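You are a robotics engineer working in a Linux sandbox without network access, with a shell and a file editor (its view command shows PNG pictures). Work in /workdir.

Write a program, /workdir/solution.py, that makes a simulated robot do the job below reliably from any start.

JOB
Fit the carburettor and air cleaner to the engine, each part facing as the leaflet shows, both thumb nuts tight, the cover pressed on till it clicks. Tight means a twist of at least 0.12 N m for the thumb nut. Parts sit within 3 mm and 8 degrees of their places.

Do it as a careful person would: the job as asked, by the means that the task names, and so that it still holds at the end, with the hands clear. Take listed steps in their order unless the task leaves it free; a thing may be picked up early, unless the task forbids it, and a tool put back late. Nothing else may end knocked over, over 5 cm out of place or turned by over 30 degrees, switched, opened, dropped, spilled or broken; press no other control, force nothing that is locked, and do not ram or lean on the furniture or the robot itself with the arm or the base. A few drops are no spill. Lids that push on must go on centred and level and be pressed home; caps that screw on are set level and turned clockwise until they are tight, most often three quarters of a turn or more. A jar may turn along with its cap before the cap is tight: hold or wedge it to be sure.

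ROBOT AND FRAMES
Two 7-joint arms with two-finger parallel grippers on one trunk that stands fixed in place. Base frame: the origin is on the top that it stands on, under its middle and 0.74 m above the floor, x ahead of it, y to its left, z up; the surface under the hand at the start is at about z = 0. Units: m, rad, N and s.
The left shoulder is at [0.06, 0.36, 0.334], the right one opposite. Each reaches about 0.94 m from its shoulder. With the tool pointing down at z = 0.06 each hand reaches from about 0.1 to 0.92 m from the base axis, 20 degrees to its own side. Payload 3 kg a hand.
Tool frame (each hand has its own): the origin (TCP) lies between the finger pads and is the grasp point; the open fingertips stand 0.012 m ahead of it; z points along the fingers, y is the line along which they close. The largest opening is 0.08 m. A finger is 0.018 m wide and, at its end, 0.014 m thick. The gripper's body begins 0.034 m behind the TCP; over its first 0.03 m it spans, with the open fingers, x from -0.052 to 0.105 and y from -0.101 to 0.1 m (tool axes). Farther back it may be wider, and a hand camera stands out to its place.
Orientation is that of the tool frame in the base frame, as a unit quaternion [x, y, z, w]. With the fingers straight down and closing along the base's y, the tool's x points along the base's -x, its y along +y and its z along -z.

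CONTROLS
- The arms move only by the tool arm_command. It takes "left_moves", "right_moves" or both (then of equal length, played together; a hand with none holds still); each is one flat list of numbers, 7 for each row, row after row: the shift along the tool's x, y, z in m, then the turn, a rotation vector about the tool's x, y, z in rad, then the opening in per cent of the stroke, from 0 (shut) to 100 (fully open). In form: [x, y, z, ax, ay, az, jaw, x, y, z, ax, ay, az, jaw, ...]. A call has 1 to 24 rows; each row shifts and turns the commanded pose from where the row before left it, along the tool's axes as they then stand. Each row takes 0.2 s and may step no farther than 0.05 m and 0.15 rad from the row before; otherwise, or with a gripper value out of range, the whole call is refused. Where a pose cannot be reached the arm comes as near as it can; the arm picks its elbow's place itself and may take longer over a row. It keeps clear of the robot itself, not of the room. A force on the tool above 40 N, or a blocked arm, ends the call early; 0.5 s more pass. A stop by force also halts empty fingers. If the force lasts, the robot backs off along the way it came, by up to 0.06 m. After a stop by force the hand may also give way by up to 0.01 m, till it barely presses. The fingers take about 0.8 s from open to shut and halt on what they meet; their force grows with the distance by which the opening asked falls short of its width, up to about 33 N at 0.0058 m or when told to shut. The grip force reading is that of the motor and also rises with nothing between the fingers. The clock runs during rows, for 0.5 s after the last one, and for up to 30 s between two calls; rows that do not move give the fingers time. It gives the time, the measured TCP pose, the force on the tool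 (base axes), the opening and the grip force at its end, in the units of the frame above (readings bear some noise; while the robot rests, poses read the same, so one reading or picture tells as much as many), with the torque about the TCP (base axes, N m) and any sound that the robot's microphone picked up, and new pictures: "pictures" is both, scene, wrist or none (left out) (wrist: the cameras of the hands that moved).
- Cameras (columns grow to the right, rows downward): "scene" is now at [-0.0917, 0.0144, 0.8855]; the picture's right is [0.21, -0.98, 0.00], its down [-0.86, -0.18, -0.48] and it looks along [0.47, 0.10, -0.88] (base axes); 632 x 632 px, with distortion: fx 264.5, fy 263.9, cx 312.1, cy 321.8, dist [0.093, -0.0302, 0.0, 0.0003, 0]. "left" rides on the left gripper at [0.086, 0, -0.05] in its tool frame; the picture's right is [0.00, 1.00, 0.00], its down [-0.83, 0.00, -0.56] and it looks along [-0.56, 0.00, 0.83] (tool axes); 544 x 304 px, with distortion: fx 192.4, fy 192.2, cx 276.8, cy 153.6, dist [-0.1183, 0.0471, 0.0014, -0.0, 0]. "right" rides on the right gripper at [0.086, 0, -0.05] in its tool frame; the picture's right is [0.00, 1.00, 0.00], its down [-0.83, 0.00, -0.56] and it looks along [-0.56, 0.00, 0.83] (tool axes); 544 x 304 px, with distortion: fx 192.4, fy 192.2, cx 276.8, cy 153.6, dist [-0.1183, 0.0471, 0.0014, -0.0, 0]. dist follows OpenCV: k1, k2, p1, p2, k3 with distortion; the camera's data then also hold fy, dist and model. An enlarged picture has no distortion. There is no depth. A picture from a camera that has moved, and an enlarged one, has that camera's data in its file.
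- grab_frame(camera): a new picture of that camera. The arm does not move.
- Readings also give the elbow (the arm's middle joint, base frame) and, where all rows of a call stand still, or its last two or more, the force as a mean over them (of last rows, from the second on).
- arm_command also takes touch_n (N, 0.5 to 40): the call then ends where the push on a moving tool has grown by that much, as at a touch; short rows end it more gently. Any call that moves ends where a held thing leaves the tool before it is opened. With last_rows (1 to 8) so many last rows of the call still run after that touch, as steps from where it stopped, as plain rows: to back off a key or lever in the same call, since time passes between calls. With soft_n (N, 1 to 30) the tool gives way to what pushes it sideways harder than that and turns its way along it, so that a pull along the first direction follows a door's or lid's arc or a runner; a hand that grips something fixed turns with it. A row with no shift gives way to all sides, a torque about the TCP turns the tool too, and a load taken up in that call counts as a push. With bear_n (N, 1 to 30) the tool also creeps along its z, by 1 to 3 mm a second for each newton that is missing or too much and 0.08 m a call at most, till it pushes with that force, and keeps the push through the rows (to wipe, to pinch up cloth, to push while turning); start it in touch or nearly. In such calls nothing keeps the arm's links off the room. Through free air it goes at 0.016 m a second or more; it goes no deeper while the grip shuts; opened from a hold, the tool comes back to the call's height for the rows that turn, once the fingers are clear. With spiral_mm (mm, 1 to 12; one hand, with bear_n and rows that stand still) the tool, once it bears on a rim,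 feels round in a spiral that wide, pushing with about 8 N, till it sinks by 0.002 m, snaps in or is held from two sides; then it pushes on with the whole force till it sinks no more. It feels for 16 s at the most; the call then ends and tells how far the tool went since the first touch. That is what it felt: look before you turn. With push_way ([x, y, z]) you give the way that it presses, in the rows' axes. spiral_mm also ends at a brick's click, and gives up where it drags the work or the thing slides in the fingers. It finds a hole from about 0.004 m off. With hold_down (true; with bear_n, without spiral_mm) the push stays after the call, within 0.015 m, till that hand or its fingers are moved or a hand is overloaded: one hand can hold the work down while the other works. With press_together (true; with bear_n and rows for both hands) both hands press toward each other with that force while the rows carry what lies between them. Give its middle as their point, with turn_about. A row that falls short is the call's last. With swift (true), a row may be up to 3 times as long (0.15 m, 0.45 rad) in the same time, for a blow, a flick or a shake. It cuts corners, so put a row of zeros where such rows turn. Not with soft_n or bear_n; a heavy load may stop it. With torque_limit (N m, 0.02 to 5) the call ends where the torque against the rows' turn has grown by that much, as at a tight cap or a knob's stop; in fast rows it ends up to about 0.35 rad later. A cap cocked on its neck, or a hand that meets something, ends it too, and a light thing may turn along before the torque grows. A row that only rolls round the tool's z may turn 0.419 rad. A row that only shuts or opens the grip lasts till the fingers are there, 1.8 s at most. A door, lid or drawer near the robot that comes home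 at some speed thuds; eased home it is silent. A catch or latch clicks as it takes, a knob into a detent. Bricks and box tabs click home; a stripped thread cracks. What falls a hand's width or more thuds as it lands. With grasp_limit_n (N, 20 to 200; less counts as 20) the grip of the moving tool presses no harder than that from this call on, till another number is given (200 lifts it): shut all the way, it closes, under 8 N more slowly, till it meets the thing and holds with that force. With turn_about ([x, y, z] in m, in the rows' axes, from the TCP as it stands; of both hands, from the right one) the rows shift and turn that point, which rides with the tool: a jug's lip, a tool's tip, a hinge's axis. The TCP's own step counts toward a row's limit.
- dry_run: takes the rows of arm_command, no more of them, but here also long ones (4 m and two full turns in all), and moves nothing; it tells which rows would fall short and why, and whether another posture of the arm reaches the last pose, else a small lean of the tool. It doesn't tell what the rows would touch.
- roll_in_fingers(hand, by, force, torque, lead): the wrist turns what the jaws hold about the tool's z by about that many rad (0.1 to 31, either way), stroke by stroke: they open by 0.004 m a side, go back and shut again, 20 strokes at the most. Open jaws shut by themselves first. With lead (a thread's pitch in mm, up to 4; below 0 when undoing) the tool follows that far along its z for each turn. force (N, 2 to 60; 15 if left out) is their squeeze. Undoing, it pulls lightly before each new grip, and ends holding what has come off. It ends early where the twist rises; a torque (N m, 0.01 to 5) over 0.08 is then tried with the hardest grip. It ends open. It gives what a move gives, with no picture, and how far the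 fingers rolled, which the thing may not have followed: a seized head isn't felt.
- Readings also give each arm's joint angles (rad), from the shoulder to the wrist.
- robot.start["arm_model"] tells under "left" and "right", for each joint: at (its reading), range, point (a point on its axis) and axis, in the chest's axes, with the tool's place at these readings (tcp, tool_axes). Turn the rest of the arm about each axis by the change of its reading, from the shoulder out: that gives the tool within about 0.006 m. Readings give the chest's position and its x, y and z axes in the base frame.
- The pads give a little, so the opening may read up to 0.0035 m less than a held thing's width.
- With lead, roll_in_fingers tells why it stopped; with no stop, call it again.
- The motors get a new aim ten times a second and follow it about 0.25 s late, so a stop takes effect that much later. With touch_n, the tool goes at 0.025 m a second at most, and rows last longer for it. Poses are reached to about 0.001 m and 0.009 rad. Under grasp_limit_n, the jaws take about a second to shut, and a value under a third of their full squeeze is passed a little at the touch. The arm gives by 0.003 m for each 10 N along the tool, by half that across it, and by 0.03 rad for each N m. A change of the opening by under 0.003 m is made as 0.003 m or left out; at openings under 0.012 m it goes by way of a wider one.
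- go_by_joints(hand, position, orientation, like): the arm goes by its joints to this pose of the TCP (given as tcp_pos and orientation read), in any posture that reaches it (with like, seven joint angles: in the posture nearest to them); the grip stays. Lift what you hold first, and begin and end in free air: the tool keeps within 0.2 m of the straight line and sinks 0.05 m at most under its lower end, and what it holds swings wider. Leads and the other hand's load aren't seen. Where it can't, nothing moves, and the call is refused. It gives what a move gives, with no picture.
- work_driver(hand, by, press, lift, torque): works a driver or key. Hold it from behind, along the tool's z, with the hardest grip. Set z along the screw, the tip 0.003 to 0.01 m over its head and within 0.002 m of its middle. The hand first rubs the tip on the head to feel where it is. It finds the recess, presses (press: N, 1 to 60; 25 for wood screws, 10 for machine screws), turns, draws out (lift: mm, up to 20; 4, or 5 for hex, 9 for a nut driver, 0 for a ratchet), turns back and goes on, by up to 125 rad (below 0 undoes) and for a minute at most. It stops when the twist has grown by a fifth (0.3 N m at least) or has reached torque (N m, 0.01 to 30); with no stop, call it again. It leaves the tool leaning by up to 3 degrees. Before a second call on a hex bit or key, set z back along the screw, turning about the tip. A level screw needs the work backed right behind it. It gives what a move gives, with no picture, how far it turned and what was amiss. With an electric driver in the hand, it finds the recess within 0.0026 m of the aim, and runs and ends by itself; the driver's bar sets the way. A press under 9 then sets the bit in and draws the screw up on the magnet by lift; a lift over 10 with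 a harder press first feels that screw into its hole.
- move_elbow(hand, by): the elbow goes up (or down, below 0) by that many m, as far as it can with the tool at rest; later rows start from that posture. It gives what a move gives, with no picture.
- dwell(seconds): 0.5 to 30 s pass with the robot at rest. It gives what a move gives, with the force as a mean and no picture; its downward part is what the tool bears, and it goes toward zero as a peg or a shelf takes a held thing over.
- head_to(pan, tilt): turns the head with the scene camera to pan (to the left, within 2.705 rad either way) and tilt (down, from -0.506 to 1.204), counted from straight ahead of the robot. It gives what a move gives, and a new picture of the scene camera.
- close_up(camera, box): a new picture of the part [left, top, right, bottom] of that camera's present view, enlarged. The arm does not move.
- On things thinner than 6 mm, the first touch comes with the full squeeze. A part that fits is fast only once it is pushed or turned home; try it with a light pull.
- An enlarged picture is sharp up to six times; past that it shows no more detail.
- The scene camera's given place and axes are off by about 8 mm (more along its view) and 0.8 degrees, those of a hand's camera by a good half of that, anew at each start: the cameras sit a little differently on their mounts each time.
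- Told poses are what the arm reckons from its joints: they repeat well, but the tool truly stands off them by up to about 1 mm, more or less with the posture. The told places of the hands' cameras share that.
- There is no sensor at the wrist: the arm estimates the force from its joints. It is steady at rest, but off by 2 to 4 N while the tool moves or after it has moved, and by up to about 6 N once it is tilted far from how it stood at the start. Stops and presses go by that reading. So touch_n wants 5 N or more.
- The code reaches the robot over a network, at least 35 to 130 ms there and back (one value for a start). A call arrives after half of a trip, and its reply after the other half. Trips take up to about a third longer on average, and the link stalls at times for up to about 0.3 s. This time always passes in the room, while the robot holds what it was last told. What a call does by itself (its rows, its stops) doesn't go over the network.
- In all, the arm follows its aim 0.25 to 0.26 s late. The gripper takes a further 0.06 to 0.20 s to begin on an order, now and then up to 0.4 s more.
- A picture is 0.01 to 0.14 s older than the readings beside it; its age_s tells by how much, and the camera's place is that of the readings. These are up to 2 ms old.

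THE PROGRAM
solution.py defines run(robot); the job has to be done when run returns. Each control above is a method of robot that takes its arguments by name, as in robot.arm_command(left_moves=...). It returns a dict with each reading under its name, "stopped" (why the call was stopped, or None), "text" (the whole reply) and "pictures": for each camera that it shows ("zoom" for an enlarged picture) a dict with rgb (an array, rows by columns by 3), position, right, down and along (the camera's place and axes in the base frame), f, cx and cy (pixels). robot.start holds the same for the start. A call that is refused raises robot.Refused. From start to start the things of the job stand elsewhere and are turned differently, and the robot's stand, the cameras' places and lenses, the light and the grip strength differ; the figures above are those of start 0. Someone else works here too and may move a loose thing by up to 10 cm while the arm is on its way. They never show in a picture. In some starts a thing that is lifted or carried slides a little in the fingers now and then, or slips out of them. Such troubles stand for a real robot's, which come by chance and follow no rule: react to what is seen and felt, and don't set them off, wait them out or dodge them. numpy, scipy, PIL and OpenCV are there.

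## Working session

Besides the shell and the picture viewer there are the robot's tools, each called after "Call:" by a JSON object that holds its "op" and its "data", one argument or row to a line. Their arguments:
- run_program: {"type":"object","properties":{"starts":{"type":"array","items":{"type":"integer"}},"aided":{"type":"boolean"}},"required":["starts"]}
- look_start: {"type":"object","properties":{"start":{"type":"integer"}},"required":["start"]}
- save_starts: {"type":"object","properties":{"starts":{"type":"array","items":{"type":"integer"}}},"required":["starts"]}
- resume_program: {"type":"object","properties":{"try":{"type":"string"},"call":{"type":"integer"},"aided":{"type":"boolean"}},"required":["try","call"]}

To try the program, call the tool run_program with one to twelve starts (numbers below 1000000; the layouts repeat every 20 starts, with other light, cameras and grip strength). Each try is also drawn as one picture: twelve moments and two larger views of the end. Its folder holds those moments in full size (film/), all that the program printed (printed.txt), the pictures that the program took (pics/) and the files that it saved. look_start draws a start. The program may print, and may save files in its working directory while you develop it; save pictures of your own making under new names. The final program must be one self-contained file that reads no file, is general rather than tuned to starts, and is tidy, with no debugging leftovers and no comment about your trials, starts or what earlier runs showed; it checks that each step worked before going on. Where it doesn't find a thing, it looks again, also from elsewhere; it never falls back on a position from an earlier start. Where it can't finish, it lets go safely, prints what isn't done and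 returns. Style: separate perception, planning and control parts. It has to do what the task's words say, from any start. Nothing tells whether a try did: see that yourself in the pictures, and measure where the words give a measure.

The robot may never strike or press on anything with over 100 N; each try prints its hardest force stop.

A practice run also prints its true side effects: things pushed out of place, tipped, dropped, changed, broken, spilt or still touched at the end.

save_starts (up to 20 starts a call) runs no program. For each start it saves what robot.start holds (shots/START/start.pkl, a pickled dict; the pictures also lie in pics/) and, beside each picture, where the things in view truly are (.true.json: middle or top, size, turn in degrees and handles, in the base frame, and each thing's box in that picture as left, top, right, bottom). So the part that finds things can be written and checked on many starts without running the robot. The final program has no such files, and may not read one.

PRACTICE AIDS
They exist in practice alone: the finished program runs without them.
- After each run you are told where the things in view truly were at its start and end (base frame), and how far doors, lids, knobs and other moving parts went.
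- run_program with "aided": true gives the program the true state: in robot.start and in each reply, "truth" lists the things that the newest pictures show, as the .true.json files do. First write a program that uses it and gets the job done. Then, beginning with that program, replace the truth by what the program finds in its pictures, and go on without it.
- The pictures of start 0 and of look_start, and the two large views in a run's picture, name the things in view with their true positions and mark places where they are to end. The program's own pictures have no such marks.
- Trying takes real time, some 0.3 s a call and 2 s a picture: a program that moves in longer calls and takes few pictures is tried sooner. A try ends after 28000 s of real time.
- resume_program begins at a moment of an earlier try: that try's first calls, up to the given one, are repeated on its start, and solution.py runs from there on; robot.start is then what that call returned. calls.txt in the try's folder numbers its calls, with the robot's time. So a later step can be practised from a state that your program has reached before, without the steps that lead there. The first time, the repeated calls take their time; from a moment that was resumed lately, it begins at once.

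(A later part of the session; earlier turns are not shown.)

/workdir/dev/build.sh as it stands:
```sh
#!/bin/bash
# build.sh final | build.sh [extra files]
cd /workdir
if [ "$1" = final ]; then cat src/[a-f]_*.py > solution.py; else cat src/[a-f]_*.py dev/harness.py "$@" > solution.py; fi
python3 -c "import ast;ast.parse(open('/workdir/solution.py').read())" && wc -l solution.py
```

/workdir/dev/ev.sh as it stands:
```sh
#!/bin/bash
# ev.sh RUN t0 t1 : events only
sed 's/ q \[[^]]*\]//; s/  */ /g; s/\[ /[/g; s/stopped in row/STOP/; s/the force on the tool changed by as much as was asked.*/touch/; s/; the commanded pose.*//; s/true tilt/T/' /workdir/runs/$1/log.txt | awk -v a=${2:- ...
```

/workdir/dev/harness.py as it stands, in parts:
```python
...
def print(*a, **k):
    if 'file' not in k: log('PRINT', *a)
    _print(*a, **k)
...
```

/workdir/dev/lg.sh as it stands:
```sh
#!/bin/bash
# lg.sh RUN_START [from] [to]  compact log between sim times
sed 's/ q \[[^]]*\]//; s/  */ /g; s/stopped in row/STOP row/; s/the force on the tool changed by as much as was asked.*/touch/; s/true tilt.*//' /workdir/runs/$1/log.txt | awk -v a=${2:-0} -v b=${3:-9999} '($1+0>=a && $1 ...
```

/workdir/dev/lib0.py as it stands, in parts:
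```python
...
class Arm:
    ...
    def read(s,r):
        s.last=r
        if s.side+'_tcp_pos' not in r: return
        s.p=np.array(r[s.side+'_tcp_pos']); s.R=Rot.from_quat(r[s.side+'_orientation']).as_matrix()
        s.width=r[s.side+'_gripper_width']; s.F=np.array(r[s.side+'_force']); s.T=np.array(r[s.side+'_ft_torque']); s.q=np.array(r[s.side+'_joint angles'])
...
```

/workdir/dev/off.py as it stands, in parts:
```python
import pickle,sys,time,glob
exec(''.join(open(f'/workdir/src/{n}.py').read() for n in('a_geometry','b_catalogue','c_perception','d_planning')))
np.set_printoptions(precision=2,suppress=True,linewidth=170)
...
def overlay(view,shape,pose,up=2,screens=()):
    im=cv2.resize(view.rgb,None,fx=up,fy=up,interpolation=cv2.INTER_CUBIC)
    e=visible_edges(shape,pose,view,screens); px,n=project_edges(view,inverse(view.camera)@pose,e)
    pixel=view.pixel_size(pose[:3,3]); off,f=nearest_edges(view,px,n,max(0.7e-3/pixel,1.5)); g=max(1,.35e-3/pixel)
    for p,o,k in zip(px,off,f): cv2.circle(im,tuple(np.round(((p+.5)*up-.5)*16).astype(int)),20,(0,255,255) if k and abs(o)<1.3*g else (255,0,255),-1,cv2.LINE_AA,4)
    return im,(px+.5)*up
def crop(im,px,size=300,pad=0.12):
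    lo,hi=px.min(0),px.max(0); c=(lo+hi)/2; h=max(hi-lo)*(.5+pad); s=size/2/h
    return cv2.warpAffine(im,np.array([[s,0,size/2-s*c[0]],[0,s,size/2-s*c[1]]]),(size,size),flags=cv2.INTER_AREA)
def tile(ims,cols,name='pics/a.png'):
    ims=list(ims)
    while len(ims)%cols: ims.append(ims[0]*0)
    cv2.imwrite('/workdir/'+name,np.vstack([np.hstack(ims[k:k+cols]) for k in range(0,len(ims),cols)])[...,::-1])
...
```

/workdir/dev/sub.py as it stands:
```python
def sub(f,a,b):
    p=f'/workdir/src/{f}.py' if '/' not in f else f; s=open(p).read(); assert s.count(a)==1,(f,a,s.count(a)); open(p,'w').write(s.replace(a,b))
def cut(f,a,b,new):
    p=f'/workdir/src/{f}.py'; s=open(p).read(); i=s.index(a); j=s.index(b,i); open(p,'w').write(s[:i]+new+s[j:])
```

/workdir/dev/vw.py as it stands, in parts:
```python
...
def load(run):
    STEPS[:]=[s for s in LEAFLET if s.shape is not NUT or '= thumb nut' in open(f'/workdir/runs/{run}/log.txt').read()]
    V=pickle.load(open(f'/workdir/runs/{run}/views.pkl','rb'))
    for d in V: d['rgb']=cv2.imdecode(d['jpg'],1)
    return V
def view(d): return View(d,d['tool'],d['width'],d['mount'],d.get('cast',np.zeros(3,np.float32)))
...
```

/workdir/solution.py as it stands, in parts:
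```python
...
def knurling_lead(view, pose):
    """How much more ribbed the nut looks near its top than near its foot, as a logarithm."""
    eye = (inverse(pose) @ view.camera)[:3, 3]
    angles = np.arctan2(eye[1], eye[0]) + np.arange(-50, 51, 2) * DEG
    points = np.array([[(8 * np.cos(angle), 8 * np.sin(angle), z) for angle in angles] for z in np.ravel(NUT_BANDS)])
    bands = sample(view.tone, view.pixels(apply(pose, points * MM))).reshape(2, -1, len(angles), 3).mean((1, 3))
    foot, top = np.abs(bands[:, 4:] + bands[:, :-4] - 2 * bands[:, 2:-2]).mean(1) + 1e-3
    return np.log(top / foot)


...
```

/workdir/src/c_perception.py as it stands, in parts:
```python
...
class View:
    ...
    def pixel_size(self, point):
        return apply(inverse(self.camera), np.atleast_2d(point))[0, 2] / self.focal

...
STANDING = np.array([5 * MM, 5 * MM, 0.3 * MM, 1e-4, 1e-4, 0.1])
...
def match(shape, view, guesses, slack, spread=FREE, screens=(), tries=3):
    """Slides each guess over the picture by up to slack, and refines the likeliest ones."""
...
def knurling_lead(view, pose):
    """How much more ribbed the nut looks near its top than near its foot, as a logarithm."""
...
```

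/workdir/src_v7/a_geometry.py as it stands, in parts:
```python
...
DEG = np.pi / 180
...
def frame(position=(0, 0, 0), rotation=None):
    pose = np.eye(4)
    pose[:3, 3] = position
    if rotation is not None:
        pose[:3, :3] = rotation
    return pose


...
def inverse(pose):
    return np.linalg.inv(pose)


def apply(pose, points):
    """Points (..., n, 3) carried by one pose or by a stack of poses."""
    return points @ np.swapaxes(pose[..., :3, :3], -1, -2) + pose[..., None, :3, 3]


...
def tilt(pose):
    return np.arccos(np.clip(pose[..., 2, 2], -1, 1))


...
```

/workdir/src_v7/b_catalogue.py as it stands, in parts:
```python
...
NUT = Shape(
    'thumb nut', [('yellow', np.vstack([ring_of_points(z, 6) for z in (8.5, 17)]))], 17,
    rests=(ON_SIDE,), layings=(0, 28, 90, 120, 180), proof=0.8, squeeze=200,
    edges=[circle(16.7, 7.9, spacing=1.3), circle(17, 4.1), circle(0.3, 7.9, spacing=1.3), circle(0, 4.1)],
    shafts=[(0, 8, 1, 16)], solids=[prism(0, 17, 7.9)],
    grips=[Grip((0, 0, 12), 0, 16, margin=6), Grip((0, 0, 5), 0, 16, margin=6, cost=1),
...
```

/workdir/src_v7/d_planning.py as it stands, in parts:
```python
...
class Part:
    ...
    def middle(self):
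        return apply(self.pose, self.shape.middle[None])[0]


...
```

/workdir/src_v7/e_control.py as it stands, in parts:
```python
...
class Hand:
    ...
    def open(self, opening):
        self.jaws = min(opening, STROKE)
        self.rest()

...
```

```bash
cd /workdir && for r in 122 118 128 124 125; do echo "== $r"; X='genexpr|tighten|sight_load|sight_engine' G='PLAN|PRINT|seek|pick' dev/ev.sh 027_start$r 0 700 | grep -B4 -A1 'otherwise' | cut -c1-170; done; echo; for r in 122; do dev/ev.sh 027_start$r 0 60 | grep 'seek.*nut' | cut -c1-170; done
```

```text
== 122
 269.0 v81 pick track thumb nut sup 1.00 col 0.92 [228.3 -38.6 19. ] tilt 0.0 yaw 0.1 ERR [-0.7 0.4 -0. ] T 0 yaw -91.0
 269.0 v81 pick settle thumb nut sup 0.98 col 0.92 [228.3 -38.8 19.1] tilt 0.0 yaw -0.2 ERR [-0.7 0.2 0.1] T 0 yaw -91.0
 363.8 PLAN thumb nut left angle 0 relpitch 32 tilt 32 cost 2.70 [1.3 -0.6 -0.1 2.7 -0.6 1.2 -1.1]
 373.9 v99 pick track thumb nut sup 1.00 col 1.00 [285.5 106.1 12.1] tilt 0.0 yaw -0.0 ERR [-0.5 0.1 -6.9] T 0 yaw -172.0
 373.9 PRINT thumb nut: it lies otherwise than it seemed
 376.8 PLAN thumb nut left angle 0 relpitch 22 tilt 22 cost 3.30 [1.2 -0.6 -0. 2.8 -0.5 1.1 -1.3]
 379.7 v100 pick track thumb nut sup 0.97 col 0.94 [284.4 105.5 13.5] tilt 180.0 yaw -38.1 ERR [-1.6 -0.5 -5.5] T 0 yaw -172.0
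 379.7 PRINT thumb nut: it lies otherwise than it seemed
 382.6 PLAN thumb nut right angle 0 relpitch 165 tilt 15 cost 3.26 [2. -0.1 -0.8 2.3 -0.4 1. 1.7]
 397.0 v101 pick track thumb nut sup 1.00 col 0.96 [286. 106.4 19.7] tilt 0.0 yaw 26.0 ERR [-0. 0.4 0.7] T 0 yaw -172.0
 397.0 PRINT thumb nut: it lies otherwise than it seemed
 399.7 PLAN thumb nut right angle 0 relpitch 32 tilt 32 cost 2.81 [1.8 -0.1 -0.5 2.3 -0.8 1. -1.3]
== 118
 236.1 v75 pick track thumb nut sup 0.98 col 0.59 [273.7 44.1 19.6] tilt 0.0 yaw 0.0 ERR [-0.3 0.1 0.6] T 0 yaw 93.0
 236.1 v75 pick settle thumb nut sup 0.97 col 0.58 [273.7 44.3 19.6] tilt 0.0 yaw 0.3 ERR [-0.3 0.3 0.6] T 0 yaw 93.0
 335.4 PLAN thumb nut right angle 0 relpitch 172 tilt 8 cost 2.86 [1.3 -0. -0.1 2.2 -0.2 0.9 1.3]
 343.3 v93 pick track thumb nut sup 0.98 col 0.89 [280. 132.3 19.4] tilt 0.0 yaw -7.8 ERR [-0. 0.3 0.4] T 0 yaw -108.0
 343.3 PRINT thumb nut: it lies otherwise than it seemed
 346.1 PLAN thumb nut right angle 0 relpitch 22 tilt 22 cost 2.03 [1.7 -0.1 -0.4 2.2 -0.5 0.9 -1.5]
== 128
 248.9 PLAN thumb nut right angle 0 relpitch 0 tilt 2 cost 1.28 [1.2 -0.3 0. 2.5 0. 0.9 -0.9]
 252.6 v75 pick track thumb nut sup 0.99 col 0.64 [208.2 64.1 9.7] tilt 0.0 yaw -0.0 ERR [0.2 0.1 0.7] T 0 yaw 29.0
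 255.9 v76 pick track thumb nut sup 0.99 col 0.60 [208.3 64.2 9.4] tilt 0.0 yaw -0.0 ERR [0.3 0.2 0.4] T 0 yaw 29.0
 255.9 v76 pick settle thumb nut sup 0.98 col 0.60 [208.1 64.4 9.1] tilt 0.0 yaw 0.1 ERR [0.1 0.4 0.1] T 0 yaw 29.0
 255.9 PRINT thumb nut: it lies otherwise than it seemed
 258.9 PLAN thumb nut right angle 0 relpitch 0 tilt 0 cost 1.25 [1.2 -0.3 -0. 2.4 -0. 1. 1.2]
== 124
 234.4 PLAN filter base right angle 45 relpitch 0 tilt 0 cost 0.45 [0.4 -0.3 -0.1 2.5 -0. 1. -2. ]
 243.7 v73 pick track filter base sup 0.82 col 0.97 [436.9 -245.4 17.4] tilt 0.0 yaw 89.6 ERR [-0.1 -0.4 0.4] T 0 yaw -90.0
 247.0 v74 pick track filter base sup 0.76 col 0.99 [410.7 -260.7 17.8] tilt 0.0 yaw 89.0 ERR [-0.3 -0.7 0.8] T 0 yaw -90.0
 247.0 v74 pick settle filter base sup 0.33 col 0.99 [410.3 -260.7 17.5] tilt 0.0 yaw 89.1 ERR [-0.7 -0.7 0.5] T 0 yaw -90.0
 247.0 PRINT filter base: it lies otherwise than it seemed
 250.2 PLAN filter base right angle 0 relpitch 0 tilt 0 cost 0.42 [0.2 -0.4 0. 2.5 0. 1. -1.3]
== 125
 95.5 PRINT insulator block: it is no longer where it was
 107.9 v47 seek identify insulator block sup 0.85 col 1.00 [158.6 128.2 -0.1] tilt 13.9 yaw 131.6 ERR [-5.4 0.2 -8.1] T 0 yaw -46.0
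 107.9 PLAN insulator block right angle 77 relpitch 0 tilt 14 cost 3.52 [1.2 -0.1 0. 2.2 0.2 1.2 0.6]
 118.5 v48 pick track insulator block sup 0.98 col 0.95 [164.2 129. 7.5] tilt 0.0 yaw 133.7 ERR [0.2 1. -0.5] T 0 yaw -46.0
 118.5 PRINT insulator block: it lies otherwise than it seemed
 121.6 PLAN insulator block right angle 0 relpitch 0 tilt 0 cost 1.42 [1.3 -0.2 -0. 2.3 -0. 1. -1. ]

 21.9 v21 seek identify thumb nut sup 0.91 col 1.00 [228.9 -39.2 17.8] tilt 0.0 yaw 0.1 ERR [-0.1 -0.2 -1.2] T 0 yaw -91.0
 21.9 v22 seek identify thumb nut sup 0.97 col 0.64 [286.6 108. 13.3] tilt 0.0 yaw -0.0 ERR [0.6 2. -5.7] T 0 yaw -172.0
```

```bash
cd /workdir && cat > dev/t29.py <<'E'
exec(open('/workdir/dev/vw.py').read().split("if __name__")[0])
ims=[];ims2=[]
for run,ks in (('027_start122',(22,99,100,101)),('027_start118',(21,22,93))):
  V=load(run)
  for k in ks:
    v=view(V[k]); 
    if not V[k]['fits'] or V[k]['fits'][-1][0]!='thumb nut': continue
    p=V[k]['fits'][-1][1]
    t=min((t for t in V[k]['truth'] if t['name']=='thumb nut'),key=lambda t:np.linalg.norm(np.array(t['centre'])-p[:3,3]))
    g=frame(np.array(t['centre'])-NUT.middle); s=match(NUT,v,[g],0.003,STANDING)
    eye=(inverse(s.pose)@v.camera)[:3,3]
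    print(k,'%.2f'%s.support,(apply(s.pose,NUT.middle[None])[0]-t['centre'])*1e3,'lead %.2f'%knurling_lead(v,s.pose),'off axis %.0f'%(np.arccos(eye[2]/np.linalg.norm(eye))/DEG), 'px %.2f'%(v.pixel_size(g[:3,3])*1e3), 'was tilt %.0f'%(tilt(p)/DEG))
    im,px=overlay(v,NUT,p); ims2.append(crop(im,px,240)); ims.append(crop(cv2.resize(v.rgb,None,fx=2,fy=2,interpolation=cv2.INTER_CUBIC),px,240))
tile(ims+ims2,len(ims))
E
python3 dev/t29.py
```

```text
22 0.91 [ 0.69 -1.48  0.13] lead 0.51 off axis 31 px 0.45 was tilt 0
99 1.00 [-0.62  0.22  0.02] lead 1.05 off axis 0 px 0.16 was tilt 0
100 0.99 [-0.71 -0.04  0.15] lead 2.47 off axis 9 px 0.16 was tilt 180
101 0.98 [0.19 0.4  0.45] lead 1.58 off axis 46 px 0.18 was tilt 0
93 0.99 [0.29 0.29 0.04] lead 0.96 off axis 40 px 0.18 was tilt 0
```

View /workdir/pics/a.png

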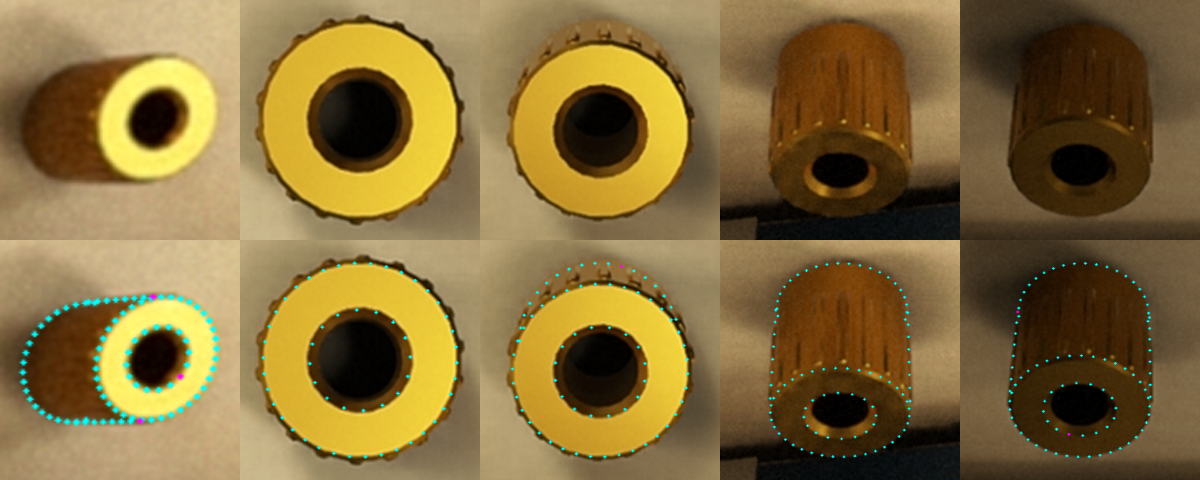

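```bash
cd /workdir && python3 - <<'E'
exec(open('/workdir/dev/sub.py').read())
sub('c_perception','''    """How much more ribbed the nut looks near its top than near its foot, as a logarithm."""
    eye = (inverse(pose) @ view.camera)[:3, 3]
''','''    """How much more ribbed the nut looks near its top than near its foot, as a logarithm; 0 if seen end on."""
    eye = (inverse(pose) @ view.camera)[:3, 3]
    if np.hypot(*eye[:2]) < 0.42 * abs(eye[2]):
        return 0.0
''')
E
dev/build.sh && python3 -c "import ast;ast.parse(open('/workdir/solution.py').read())"
```

```text
1947 solution.py
```

Call:
{"op": "run_program", "data": {
  "starts": [129,130,131,132,133,134,135,136,137,138,139,140],
  "aided": true
}}

```text
start 129: the program ran to its end; ended at 543 s after 396 calls; force stops 0; side effects: none; picture: runs/028_start129/film.png
truly, at the start (base frame, m): intake gasket middle [0.29, 0.225, 0.02], turned -90.0 degrees; insulator block middle [0.214, 0.257, 0.015], turned -21.0 degrees; baffle plate middle [0.299, 0.415, 0.031], turned -90.0 degrees; intake gasket middle [0.37, 0.225, 0.02], turned -90.0 degrees; new carburettor middle [0.48, 0.317, 0.027], turned 7.0 degrees; filter base middle [0.437, -0.145, 0.017], turned -90.0 degrees; pleated element middle [0.521, -0.345, 0.023], turned -138.0 degrees; pre-filter sleeve middle [0.288, -0.14, 0.025], turned -90.0 degrees; thumb nut middle [0.234, 0.151, 0.019], turned -140.0 degrees; thumb nut middle [0.205, 0.017, 0.009], turned 17.0 degrees; filter cover middle [0.236, -0.322, 0.036], turned -93.0 degrees; intake leaflet middle [0.648, 0.045, 0.133], turned -90.0 degrees; short engine middle [0.375, 0.055, 0.09], turned -90.0 degrees
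truly, at the end (base frame, m): intake gasket middle [0.375, 0.05, 0.099], turned -90.0 degrees; baffle plate middle [0.374, 0.05, 0.128], turned -90.0 degrees; intake gasket middle [0.375, 0.05, 0.118], turned -90.0 degrees; new carburettor middle [0.369, 0.053, 0.136], turned -90.0 degrees; filter base middle [0.376, 0.05, 0.16], turned -90.0 degrees; pleated element middle [0.376, 0.05, 0.173], turned -3.0 degrees; pre-filter sleeve middle [0.376, 0.049, 0.172], turned -92.0 degrees; filter cover middle [0.376, 0.05, 0.185], turned -52.0 degrees; short engine middle [0.375, 0.055, 0.09], turned -90.0 degrees; intake kit board middle [0.375, 0.05, 0.01], turned -90.0 degrees; intake leaflet middle [0.648, 0.045, 0.133], turned -90.0 degrees; towel middle [0.338, 0.604, 0.022], its own corners [[0.307, 0.686, 0.003], [0.23, 0.609, 0.008], [0.449, 0.548, 0.003], [0.395, 0.674, 0.021]], 25% lying open
The carburettor and the air cleaner are fitted.

start 130: the program ran to its end; ended at 552 s after 406 calls; force stops 1, the hardest at 43 N; side effects: none; picture: runs/028_start130/film.png
truly, at the start (base frame, m): intake gasket middle [0.29, 0.325, 0.02], turned -90.0 degrees; baffle plate middle [0.299, 0.515, 0.031], turned -90.0 degrees; intake gasket middle [0.37, 0.325, 0.02], turned -90.0 degrees; new carburettor middle [0.444, 0.398, 0.027], turned 71.0 degrees; filter base middle [0.457, -0.045, 0.017], turned 1.0 degrees; pleated element middle [0.457, -0.217, 0.026], turned -147.0 degrees; pre-filter sleeve middle [0.288, -0.04, 0.025], turned -90.0 degrees; thumb nut middle [0.272, 0.252, 0.019], turned -76.0 degrees; thumb nut middle [0.27, 0.16, 0.019], turned -115.0 degrees; filter cover middle [0.195, -0.211, 0.034], turned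 136.0 degrees; intake leaflet middle [0.645, 0.227, 0.133], turned -90.0 degrees; short engine middle [0.375, 0.155, 0.09], turned -90.0 degrees; intake kit board middle [0.375, 0.15, 0.01], turned -90.0 degrees; towel middle [0.338, 0.704, 0.022], its own corners [[0.307, 0.786, 0.003], [0.23, 0.709, 0.008], [0.449, 0.648, 0.003], [0.395, 0.774, 0.021]], 25% lying open
truly, at the end (base frame, m): baffle plate middle [0.374, 0.149, 0.128], turned -91.0 degrees; intake gasket middle [0.375, 0.15, 0.099], turned 90.0 degrees; new carburettor middle [0.369, 0.152, 0.136], turned -91.0 degrees; filter base middle [0.375, 0.15, 0.16], turned 90.0 degrees; filter cover middle [0.375, 0.15, 0.185], turned 94.0 degrees; short engine middle [0.375, 0.155, 0.09], turned -90.0 degrees; intake kit board middle [0.375, 0.15, 0.01], turned -90.0 degrees; intake leaflet middle [0.645, 0.227, 0.133], turned -90.0 degrees
thumb nut: there is no way to take hold of it
The carburettor and the air cleaner are fitted.

start 131: the program ran to its end; ended at 528 s after 386 calls; force stops 0; side effects: none; picture: runs/028_start131/film.png
truly, at the start (base frame, m): intake gasket middle [0.29, 0.225, 0.02], turned -90.0 degrees; insulator block middle [0.207, 0.229, 0.014], turned -132.0 degrees; baffle plate middle [0.299, 0.415, 0.031], turned -90.0 degrees; intake gasket middle [0.37, 0.225, 0.02], turned -90.0 degrees; new carburettor middle [0.427, 0.33, 0.027], turned -124.0 degrees; filter base middle [0.437, -0.145, 0.017], turned -90.0 degrees; pleated element middle [0.505, -0.339, 0.025], turned -142.0 degrees; pre-filter sleeve middle [0.288, -0.14, 0.025], turned -90.0 degrees; thumb nut middle [0.318, 0.314, 0.019], turned 118.0 degrees; thumb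 nut middle [0.175, -0.044, 0.009], turned -179.0 degrees; filter cover middle [0.301, -0.329, 0.038], turned -102.0 degrees; intake leaflet middle [0.648, 0.04, 0.133], turned -91.0 degrees; towel middle [0.338, 0.604, 0.022], its own corners [[0.307, 0.686, 0.003], [0.23, 0.609, 0.008], [0.449, 0.548, 0.003], [0.395, 0.674, 0.021]], 25% lying open; short engine middle [0.375, 0.055, 0.09], turned -90.0 degrees
truly, at the end (base frame, m): intake gasket middle [0.375, 0.05, 0.118], turned -90.0 degrees; new carburettor middle [0.369, 0.052, 0.136], turned -90.0 degrees; filter base middle [0.376, 0.05, 0.16], turned -90.0 degrees; filter cover middle [0.376, 0.05, 0.185], turned -20.0 degrees; short engine middle [0.375, 0.055, 0.09], turned -90.0 degrees; intake kit board middle [0.375, 0.05, 0.01], turned -90.0 degrees; intake leaflet middle [0.648, 0.04, 0.133], turned -91.0 degrees; towel middle [0.338, 0.604, 0.022], its own corners [[0.307, 0.686, 0.003], [0.23, 0.609, 0.008], [0.449, 0.548, 0.003], [0.395, 0.674, 0.021]], 25% lying open
The carburettor and the air cleaner are fitted.

start 132: the program ran to its end; ended at 548 s after 405 calls; force stops 0; side effects: none; picture: runs/028_start132/film.png
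truly, at the start (base frame, m): intake gasket middle [0.29, 0.225, 0.02], turned -90.0 degrees; insulator block middle [0.172, 0.187, 0.008], turned -110.0 degrees; baffle plate middle [0.299, 0.415, 0.031], turned -90.0 degrees; intake gasket middle [0.37, 0.225, 0.02], turned -90.0 degrees; new carburettor middle [0.407, 0.397, 0.027], turned 162.0 degrees; filter base middle [0.437, -0.145, 0.017], turned -90.0 degrees; pleated element middle [0.438, -0.319, 0.026], turned 22.0 degrees; pre-filter sleeve middle [0.288, -0.14, 0.025], turned -90.0 degrees; thumb nut middle [0.375, 0.338, 0.019], turned -75.0 degrees; thumb nut middle [0.182, -0.015, 0.009], turned 108.0 degrees; filter cover middle [0.268, -0.282, 0.038], turned 12.0 degrees; intake leaflet middle [0.645, 0.085, 0.133], turned -92.0 degrees; short engine middle [0.375, 0.055, 0.09], turned -90.0 degrees; towel middle [0.338, 0.604, 0.022], its own corners [[0.307, 0.686, 0.003], [0.23, 0.609, 0.008], [0.449, 0.548, 0.003], [0.395, 0.674, 0.021]], 25% lying open; intake kit board middle [0.375, 0.05, 0.01], turned -90.0 degrees
truly, at the end (base frame, m): intake gasket middle [0.374, 0.05, 0.099], turned -90.0 degrees; new carburettor middle [0.369, 0.052, 0.136], turned -91.0 degrees; filter base middle [0.375, 0.05, 0.16], turned -91.0 degrees; thumb nut middle [0.375, 0.072, 0.165], turned -136.0 degrees; filter cover middle [0.375, 0.05, 0.185], turned 56.0 degrees; short engine middle [0.375, 0.055, 0.09], turned -90.0 degrees; intake kit board middle [0.375, 0.05, 0.01], turned -90.0 degrees; intake leaflet middle [0.645, 0.085, 0.133], turned -92.0 degrees
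thumb nut: it is no longer where it was
The carburettor and the air cleaner are fitted.

start 133: the program ran to its end; ended at 593 s after 459 calls; force stops 0; side effects: none; picture: runs/028_start133/film.png
truly, at the start (base frame, m): intake gasket middle [0.29, 0.225, 0.02], turned -90.0 degrees; insulator block middle [0.209, 0.316, 0.014], turned -43.0 degrees; baffle plate middle [0.299, 0.415, 0.031], turned -90.0 degrees; intake gasket middle [0.37, 0.225, 0.02], turned -90.0 degrees; new carburettor middle [0.427, 0.361, 0.027], turned -44.0 degrees; filter base middle [0.437, -0.145, 0.017], turned -90.0 degrees; pleated element middle [0.469, -0.331, 0.026], turned -60.0 degrees; pre-filter sleeve middle [0.278, -0.132, 0.025], turned 16.0 degrees; thumb nut middle [0.247, 0.145, 0.019], turned -126.0 degrees; thumb nut middle [0.236, 0.041, 0.019], turned -146.0 degrees; filter cover middle [0.268, -0.366, 0.035], turned 31.0 degrees; intake leaflet middle [0.647, 0.017, 0.133], turned -90.0 degrees; towel middle [0.338, 0.604, 0.022], its own corners [[0.307, 0.686, 0.003], [0.23, 0.609, 0.008], [0.449, 0.548, 0.003], [0.395, 0.674, 0.021]], 25% lying open
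truly, at the end (base frame, m): new carburettor middle [0.369, 0.053, 0.136], turned -89.0 degrees; filter base middle [0.375, 0.051, 0.16], turned -90.0 degrees; filter cover middle [0.375, 0.051, 0.185], turned 116.0 degrees; short engine middle [0.375, 0.055, 0.09], turned -90.0 degrees; intake kit board middle [0.375, 0.05, 0.01], turned -90.0 degrees; intake leaflet middle [0.647, 0.017, 0.133], turned -90.0 degrees; towel middle [0.338, 0.604, 0.022], its own corners [[0.307, 0.686, 0.003], [0.23, 0.609, 0.008], [0.449, 0.548, 0.003], [0.395, 0.674, 0.021]], 25% lying open
insulator block: the insulator block had to be laid out afresh
filter cover: stopped in row 3 (right hand): the held thing left the tool
filter cover: stopped in row 6 (right hand): the held thing left the tool
The carburettor and the air cleaner are fitted.

start 134: the program ran to its end; ended at 578 s after 421 calls; force stops 0; side effects: none; picture: runs/028_start134/film.png
truly, at the start (base frame, m): intake gasket middle [0.29, 0.225, 0.02], turned -90.0 degrees; insulator block middle [0.214, 0.399, 0.014], turned -78.0 degrees; baffle plate middle [0.299, 0.415, 0.031], turned -90.0 degrees; intake gasket middle [0.37, 0.225, 0.02], turned -90.0 degrees; new carburettor middle [0.475, 0.357, 0.027], turned -40.0 degrees; filter base middle [0.437, -0.145, 0.017], turned -90.0 degrees; pleated element middle [0.521, -0.294, 0.026], turned 57.0 degrees; pre-filter sleeve middle [0.288, -0.14, 0.025], turned -90.0 degrees; thumb nut middle [0.253, 0.131, 0.019], turned 75.0 degrees; thumb nut middle [0.167, -0.121, 0.009], turned 9.0 degrees; filter cover middle [0.293, -0.377, 0.036], turned -16.0 degrees; intake leaflet middle [0.64, 0.069, 0.133], turned -89.0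 degrees
truly, at the end (base frame, m): new carburettor middle [0.369, 0.053, 0.136], turned -90.0 degrees; filter base middle [0.375, 0.051, 0.16], turned -90.0 degrees; filter cover middle [0.375, 0.051, 0.185], turned 81.0 degrees; short engine middle [0.375, 0.055, 0.09], turned -90.0 degrees; intake kit board middle [0.375, 0.05, 0.01], turned -90.0 degrees; intake leaflet middle [0.644, 0.066, 0.133], turned -90.0 degrees; towel middle [0.338, 0.604, 0.022], its own corners [[0.307, 0.686, 0.003], [0.23, 0.609, 0.008], [0.449, 0.548, 0.003], [0.395, 0.674, 0.021]], 25% lying open
insulator block: the insulator block had to be laid out afresh
filter base: it is no longer where it was
The carburettor and the air cleaner are fitted.

start 135: the program ran to its end; ended at 621 s after 470 calls; force stops 0; side effects: none; picture: runs/028_start135/film.png
truly, at the start (base frame, m): intake gasket middle [0.29, 0.225, 0.02], turned -90.0 degrees; insulator block middle [0.259, 0.327, 0.018], turned 37.0 degrees; baffle plate middle [0.299, 0.415, 0.031], turned -90.0 degrees; intake gasket middle [0.37, 0.225, 0.02], turned -90.0 degrees; new carburettor middle [0.488, 0.348, 0.027], turned -156.0 degrees; filter base middle [0.437, -0.145, 0.017], turned -90.0 degrees; pleated element middle [0.463, -0.307, 0.026], turned -172.0 degrees; pre-filter sleeve middle [0.288, -0.14, 0.025], turned -90.0 degrees; thumb nut middle [0.366, 0.37, 0.019], turned 46.0 degrees; thumb nut middle [0.247, 0.028, 0.019], turned -79.0 degrees; filter cover middle [0.238, -0.366, 0.034], turned 91.0 degrees; intake leaflet middle [0.64, 0.034, 0.133], turned -91.0 degrees; short engine middle [0.375, 0.055, 0.09], turned -90.0 degrees
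truly, at the end (base frame, m): new carburettor middle [0.368, 0.052, 0.136], turned -90.0 degrees; filter base middle [0.375, 0.051, 0.16], turned -90.0 degrees; filter cover middle [0.375, 0.051, 0.185], turned 179.0 degrees; short engine middle [0.375, 0.055, 0.09], turned -90.0 degrees; intake kit board middle [0.375, 0.05, 0.01], turned -90.0 degrees; intake leaflet middle [0.64, 0.034, 0.133], turned -91.0 degrees; towel middle [0.338, 0.604, 0.022], its own corners [[0.307, 0.686, 0.003], [0.23, 0.609, 0.008], [0.449, 0.548, 0.003], [0.395, 0.674, 0.021]], 25% lying open
baffle plate: stopped in row 1 (left hand): the held thing left the tool
carburettor: stopped (left hand): the held thing left the tool
filter cover: the arm fell short
filter cover: the arm fell short
filter cover: it is not in the fingers as it should be
filter cover: it has shifted in the fingers
The carburettor and the air cleaner are fitted.

start 136: the program ran to its end; ended at 551 s after 396 calls; force stops 1, the hardest at 44 N; side effects: none; picture: runs/028_start136/film.png
truly, at the start (base frame, m): intake gasket middle [0.29, 0.225, 0.02], turned -90.0 degrees; insulator block middle [0.184, 0.168, 0.008], turned -69.0 degrees; baffle plate middle [0.299, 0.415, 0.031], turned -90.0 degrees; intake gasket middle [0.37, 0.225, 0.02], turned -90.0 degrees; new carburettor middle [0.43, 0.366, 0.027], turned 79.0 degrees; filter base middle [0.437, -0.145, 0.017], turned -90.0 degrees; pleated element middle [0.508, -0.342, 0.024], turned 42.0 degrees; pre-filter sleeve middle [0.306, -0.136, 0.025], turned -5.0 degrees; thumb nut middle [0.287, 0.132, 0.019], turned -2.0 degrees; thumb nut middle [0.194, 0.059, 0.009], turned -163.0 degrees; filter cover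 middle [0.305, -0.341, 0.038], turned -162.0 degrees; intake leaflet middle [0.652, -0.002, 0.133], turned -91.0 degrees
truly, at the end (base frame, m): new carburettor middle [0.369, 0.052, 0.136], turned -90.0 degrees; filter base middle [0.376, 0.05, 0.16], turned -90.0 degrees; filter cover middle [0.376, 0.05, 0.185], turned -73.0 degrees; short engine middle [0.375, 0.055, 0.09], turned -90.0 degrees; intake kit board middle [0.375, 0.05, 0.01], turned -90.0 degrees; intake leaflet middle [0.652, -0.002, 0.133], turned -91.0 degrees; towel middle [0.338, 0.604, 0.022], its own corners [[0.307, 0.686, 0.003], [0.23, 0.609, 0.008], [0.449, 0.548, 0.003], [0.395, 0.674, 0.021]], 25% lying open
The carburettor and the air cleaner are fitted.

start 137: the program ran to its end; ended at 538 s after 393 calls; force stops 0; side effects: none; picture: runs/028_start137/film.png
truly, at the start (base frame, m): intake gasket middle [0.29, 0.075, 0.02], turned -90.0 degrees; insulator block middle [0.176, 0.044, 0.008], turned 55.0 degrees; baffle plate middle [0.299, 0.265, 0.031], turned -90.0 degrees; intake gasket middle [0.37, 0.075, 0.02], turned -90.0 degrees; new carburettor middle [0.421, 0.219, 0.027], turned 78.0 degrees; filter base middle [0.465, -0.292, 0.017], turned -5.0 degrees; pleated element middle [0.491, -0.456, 0.026], turned 50.0 degrees; pre-filter sleeve middle [0.288, -0.29, 0.025], turned -90.0 degrees; thumb nut middle [0.233, -0.058, 0.019], turned 115.0 degrees; thumb nut middle [0.178, -0.143, 0.009], turned -46.0 degrees; filter cover middle [0.249, -0.465, 0.037], turned -25.0 degrees; intake leaflet middle [0.649, -0.072, 0.133], turned -91.0 degrees; short engine middle [0.375, -0.095, 0.09], turned -90.0 degrees
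truly, at the end (base frame, m): filter base middle [0.375, -0.1, 0.16], turned 90.0 degrees; filter cover middle [0.375, -0.1, 0.185], turned 104.0 degrees; short engine middle [0.375, -0.095, 0.09], turned -90.0 degrees; intake kit board middle [0.375, -0.1, 0.01], turned -90.0 degrees; intake leaflet middle [0.649, -0.072, 0.133], turned -91.0 degrees; towel middle [0.338, 0.454, 0.022], its own corners [[0.307, 0.536, 0.003], [0.23, 0.459, 0.008], [0.449, 0.398, 0.003], [0.395, 0.524, 0.021]], 25% lying open
The carburettor and the air cleaner are fitted.

start 138: the program ran to its end; ended at 559 s after 401 calls; force stops 0; side effects: none; picture: runs/028_start138/film.png
truly, at the start (base frame, m): intake gasket middle [0.29, 0.225, 0.02], turned -90.0 degrees; insulator block middle [0.216, 0.177, 0.015], turned -107.0 degrees; baffle plate middle [0.299, 0.415, 0.031], turned -90.0 degrees; intake gasket middle [0.37, 0.225, 0.02], turned -90.0 degrees; new carburettor middle [0.46, 0.28, 0.027], turned -33.0 degrees; filter base middle [0.437, -0.145, 0.017], turned -90.0 degrees; pleated element middle [0.532, -0.318, 0.025], turned -80.0 degrees; pre-filter sleeve middle [0.288, -0.14, 0.025], turned -90.0 degrees; thumb nut middle [0.28, 0.132, 0.019], turned -107.0 degrees; thumb nut middle [0.274, 0.044, 0.019], turned 93.0 degrees; filter cover middle [0.242, -0.34, 0.035], turned -19.0 degrees; intake leaflet middle [0.647, 0.031, 0.133], turned -90.0 degrees; short engine middle [0.375, 0.055, 0.09], turned -90.0 degrees; intake kit board middle [0.375, 0.05, 0.01], turned -90.0 degrees; towel middle [0.338, 0.604, 0.022], its own corners [[0.307, 0.686, 0.003], [0.23, 0.609, 0.008], [0.449, 0.548, 0.003], [0.395, 0.674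, 0.021]], 25% lying open
truly, at the end (base frame, m): intake gasket middle [0.375, 0.05, 0.099], turned -90.0 degrees; new carburettor middle [0.369, 0.052, 0.136], turned -90.0 degrees; filter base middle [0.376, 0.05, 0.16], turned -90.0 degrees; filter cover middle [0.376, 0.05, 0.185], turned -153.0 degrees; short engine middle [0.375, 0.055, 0.09], turned -90.0 degrees; intake kit board middle [0.375, 0.05, 0.01], turned -90.0 degrees; intake leaflet middle [0.647, 0.031, 0.133], turned -90.0 degrees
filter cover: the arm fell short
filter cover: the arm fell short
The carburettor and the air cleaner are fitted.

start 139: the program ran to its end; ended at 549 s after 387 calls; force stops 1, the hardest at 42 N; side effects: none; picture: runs/028_start139/film.png
truly, at the start (base frame, m): intake gasket middle [0.29, 0.025, 0.02], turned -90.0 degrees; insulator block middle [0.262, 0.129, 0.018], turned 147.0 degrees; baffle plate middle [0.299, 0.215, 0.031], turned -90.0 degrees; intake gasket middle [0.37, 0.025, 0.02], turned -90.0 degrees; new carburettor middle [0.441, 0.158, 0.027], turned -155.0 degrees; filter base middle [0.437, -0.345, 0.017], turned -90.0 degrees; pleated element middle [0.505, -0.548, 0.024], turned -114.0 degrees; pre-filter sleeve middle [0.288, -0.34, 0.025], turned -90.0 degrees; thumb nut middle [0.229, -0.096, 0.019], turned -42.0 degrees; thumb nut middle [0.228, -0.162, 0.019], turned -72.0 degrees; filter cover middle [0.279, -0.555, 0.037], turned -176.0 degrees; intake leaflet middle [0.644, -0.129, 0.133], turned -91.0 degrees; short engine middle [0.375, -0.145, 0.09], turned -90.0 degrees; intake kit board middle [0.375, -0.15, 0.01], turned -90.0 degrees
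truly, at the end (base frame, m): intake gasket middle [0.375, -0.15, 0.099], turned -90.0 degrees; new carburettor middle [0.369, -0.148, 0.136], turned -90.0 degrees; filter base middle [0.375, -0.15, 0.16], turned -90.0 degrees; pleated element middle [0.375, -0.15, 0.173], turned 64.0 degrees; filter cover middle [0.375, -0.15, 0.185], turned -41.0 degrees; short engine middle [0.375, -0.145, 0.09], turned -90.0 degrees; intake kit board middle [0.375, -0.15, 0.01], turned -90.0 degrees; intake leaflet middle [0.644, -0.129, 0.133], turned -91.0 degrees; towel middle [0.338, 0.404, 0.022], its own corners [[0.307, 0.486, 0.003], [0.23, 0.409, 0.008], [0.449, 0.348, 0.003], [0.395, 0.474, 0.021]], 25% lying open
carburettor: it has shifted in the fingers
The carburettor and the air cleaner are fitted.

start 140: the program ran to its end; ended at 710 s after 481 calls; force stops 1, the hardest at 52 N; side effects: none; picture: runs/028_start140/film.png
truly, at the start (base frame, m): intake gasket middle [0.29, 0.325, 0.02], turned -90.0 degrees; baffle plate middle [0.299, 0.515, 0.031], turned -90.0 degrees; intake gasket middle [0.37, 0.325, 0.02], turned -90.0 degrees; new carburettor middle [0.456, 0.409, 0.027], turned 158.0 degrees; filter base middle [0.437, -0.045, 0.017], turned -90.0 degrees; pleated element middle [0.458, -0.244, 0.026], turned -144.0 degrees; pre-filter sleeve middle [0.288, -0.04, 0.025], turned -90.0 degrees; thumb nut middle [0.206, 0.206, 0.008], turned -90.0 degrees; thumb nut middle [0.185, 0.012, 0.009], turned -80.0 degrees; filter cover middle [0.224, -0.217, 0.035], turned 141.0 degrees; intake leaflet middle [0.643, 0.186, 0.133], turned -89.0 degrees; short engine middle [0.375, 0.155, 0.09], turned -90.0 degrees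; intake kit board middle [0.375, 0.15, 0.01], turned -90.0 degrees
truly, at the end (base frame, m): intake gasket middle [0.376, 0.15, 0.099], turned 90.0 degrees; new carburettor middle [0.369, 0.153, 0.136], turned -90.0 degrees; filter base middle [0.375, 0.15, 0.16], turned -90.0 degrees; pre-filter sleeve middle [0.376, 0.15, 0.172], turned -92.0 degrees; filter cover middle [0.375, 0.15, 0.185], turned 95.0 degrees; short engine middle [0.375, 0.155, 0.09], turned -90.0 degrees; intake kit board middle [0.375, 0.15, 0.01], turned -90.0 degrees; intake leaflet middle [0.649, 0.188, 0.133], turned -88.0 degrees
insulator block: the insulator block had to be laid out afresh
carburettor: stopped in row 4 (left hand): the held thing left the tool
thumb nut: it lies otherwise than it seemed
thumb nut: the thumb nut had to be laid out afresh
thumb nut: the thumb nut had to be laid out afresh
The carburettor and the air cleaner are fitted.
```

```bash
cd /workdir; cat > dev/t30.py <<'E'
import pickle,sys
for run in sys.argv[1:]:
    V=pickle.load(open(f'/workdir/runs/{run}/views.pkl','rb')); last=None
    for i,d in enumerate(V):
        for t in d['truth'] or []:
            if 'leaflet' in t['name']:
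                c=(t['centre'],t['yaw'],t['tilt'])
                if c!=last: print(run,i,d['t'],d['tag'],c, 'prev seen',seen if last else None)
                last=c; seen=(i,d['t'])
E
python3 dev/t30.py 028_start140 028_start134 027_start120 027_start123; dev/lg.sh 028_start140 55 125 | grep -v ' v[0-9]' | cut -c1-200
```

```text
028_start140 1 6.1 find_engine ([0.643, 0.186, 0.133], -89.0, 0) prev seen None
028_start140 92 399.5 inspect ([0.649, 0.188, 0.133], -88.0, 0) prev seen (91, 377.8)
028_start134 1 5.6 find_engine ([0.64, 0.069, 0.133], -89.0, 0) prev seen None
028_start134 42 110.5 pick ([0.644, 0.066, 0.133], -90.0, 0) prev seen (38, 75.2)
027_start120 1 5.7 find_engine ([0.643, 0.186, 0.133], -89.0, 0) prev seen None
027_start120 100 464.0 inspect ([0.648, 0.187, 0.133], -88.0, 0) prev seen (99, 442.4)
027_start123 1 6.4 find_engine ([0.646, 0.049, 0.133], -89.0, 0) prev seen None
027_start123 47 119.1 inspect ([0.648, 0.049, 0.133], -90.0, 0) prev seen (44, 84.3)
 57.1 #53 l arm 11 {'touch_n': 11.0} p [370.7 336.4 51.3] F [0.7 0. 1.3] w 54.1 g 0 
 58.4 #55 l arm 2 p [370.8 335.1 44. ] F [0.2 0.5 2.1] w 54.1 g 0 
 59.8 #56 l arm 4 {'touch_n': 7.0} p [370.9 327.9 26. ] F [-1. -0.3 0.8] w 54.1 g 0 
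 61.6 #57 l arm 2 {'grasp_limit_n': 20.0} p [371.2 327.8 25.8] F [-1. -0.4 0.8] w 37.0 g 17 
 62.4 #58 l arm 1 p [370.9 327.9 37.1] F [ 0.4 -1.5 -2. ] w 37.0 g 18 
 65.1 #59 l arm 8 p [389.9 356.7 299.9] F [ 0.7 0.5 -1.6] w 36.6 g 21 
 68.4 #60 l go_ 0 p [374.8 104.2 236.9] F [1.3 1.2 0.8] w 36.6 g 21 
 70.4 #64 l arm 5 p [374.8 146.8 187.4] F [0.4 1.1 0.7] w 36.6 g 20 
 71.4 #66 l arm 1 p [374.9 146.6 183. ] F [0.7 0.2 1.1] w 36.6 g 21 
 73.0 #67 l arm 5 {'touch_n': 11.0} p [374.8 146.5 172. ] F [0.6 0.8 1.3] w 36.6 g 21 
 75.0 #69 l arm 6 {'touch_n': 11.0} p [375.3 146.3 143.3] F [0.3 0.7 2.5] w 36.3 g 21 
 76.2 #70 l arm 2 p [375.2 146.3 143.3] F [0.3 0.6 2.4] w 46.5 g 0 
 77.6 #71 l arm 4 p [374.8 146.4 212.6] F [ 0.2 0.1 -0.5] w 46.5 g 0 
 78.4 #72 l arm 1 p [374.7 146.2 243.3] F [0.3 1.6 0.8] w 46.5 g 0 
 78.4 ===== insulator block cpu 5.6 real 102
 78.4 PLAN insulator block left angle 90 relpitch 60 tilt 35 cost 3.29 [-0.4 -0.2 -0.2 2.4 0.1 1.6 -0.2]
 81.9 #74 l go_ 0 p [357.3 503. 300. ] F [ 0.2 -1.2 1.9] w 46.5 g 0 
 83.9 #76 l arm 6 p [255.9 454.6 93.6] F [0.8 0. 3.1] w 78.5 g 0 
 86.9 #78 l arm 11 {'touch_n': 11.0} p [233.6 432.5 49.3] F [ 0.8 -0.3 3. ] w 78.5 g 0 
 88.3 #80 l arm 2 p [231.1 430. 43.8] F [0.5 0.6 2.7] w 78.5 g 0 
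 89.8 #81 l arm 4 {'touch_n': 7.0} p [223.1 423.2 27.6] F [0.4 0.8 2.9] w 78.5 g 0 
 91.7 #82 l arm 2 {'grasp_limit_n': 200} p [223.1 422.9 27.2] F [0.4 1.1 2.9] w 60.7 g 36 
 92.5 #83 l arm 1 p [223.2 423.2 39.2] F [0.5 0.2 1.6] w 60.7 g 36 
 94.8 #84 l arm 8 p [357. 503.4 300.4] F [-0.4 -0.7 2. ] w 60.7 g 36 
 98.3 #85 l go_ 0 p [ 334.3 -189.9 247.6] F [1.6 0.7 0.7] w 60.7 g 35 
 101.2 #87 l arm 10 p [ 335.2 -149.1 61.9] F [ 0.9 -0.3 0.4] w 60.7 g 36 
 103.3 #88 l arm 6 {'touch_n': 7.0} p [ 335. -149.1 36.7] F [0.4 1.8 2. ] w 60.7 g 36 STOP row 6 (left hand): touch
 104.5 #89 l arm 2 p [ 335. -149. 36.6] F [0.4 2.2 1.5] w 69.6 g 0 
 106.1 #90 l arm 5 p [ 335.1 -191.8 105. ] F [ 0. 1.6 -0.6] w 69.6 g 0 
 107.6 #91 l arm 4 p [ 335.1 -189. 248.3] F [ 0.6 -0.5 0.4] w 69.6 g 0 
 112.0 #92 l go_ 0 p [299.4 660.1 379.9] F [ 1.6 -1.9 0. ] w 69.6 g 0 
 115.3 #93 r go_ 0 p [ 313. -163.5 278.6] F [ 0.1 -1.4 0.6] w 79.9 g 0 
 115.3 PRINT insulator block: the insulator block had to be laid out afresh
 115.3 PLAN insulator block right angle 0 relpitch 0 tilt 0 cost 1.16 [ 0.6 -0.6 0. 2.7 0. 1. 0.7]
 117.8 #95 r go_ 0 p [ 334.6 -147.4 299.4] F [ 0.9 -0.1 -1.8] w 79.9 g 0 
 119.5 #97 r arm 5 p [ 334.9 -147.7 107.1] F [-0.6 0.7 0.4] w 54.1 g 0 
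 122.7 #99 r arm 12 {'touch_n': 11.0} p [ 335.6 -148. 51.4] F [0.5 0.8 0.7] w 54.1 g 0 
 124.0 #101 r arm 2 p [ 335.2 -148.2 46.8] F [-0.9 -1. 1.3] w 54.1 g 0 
```

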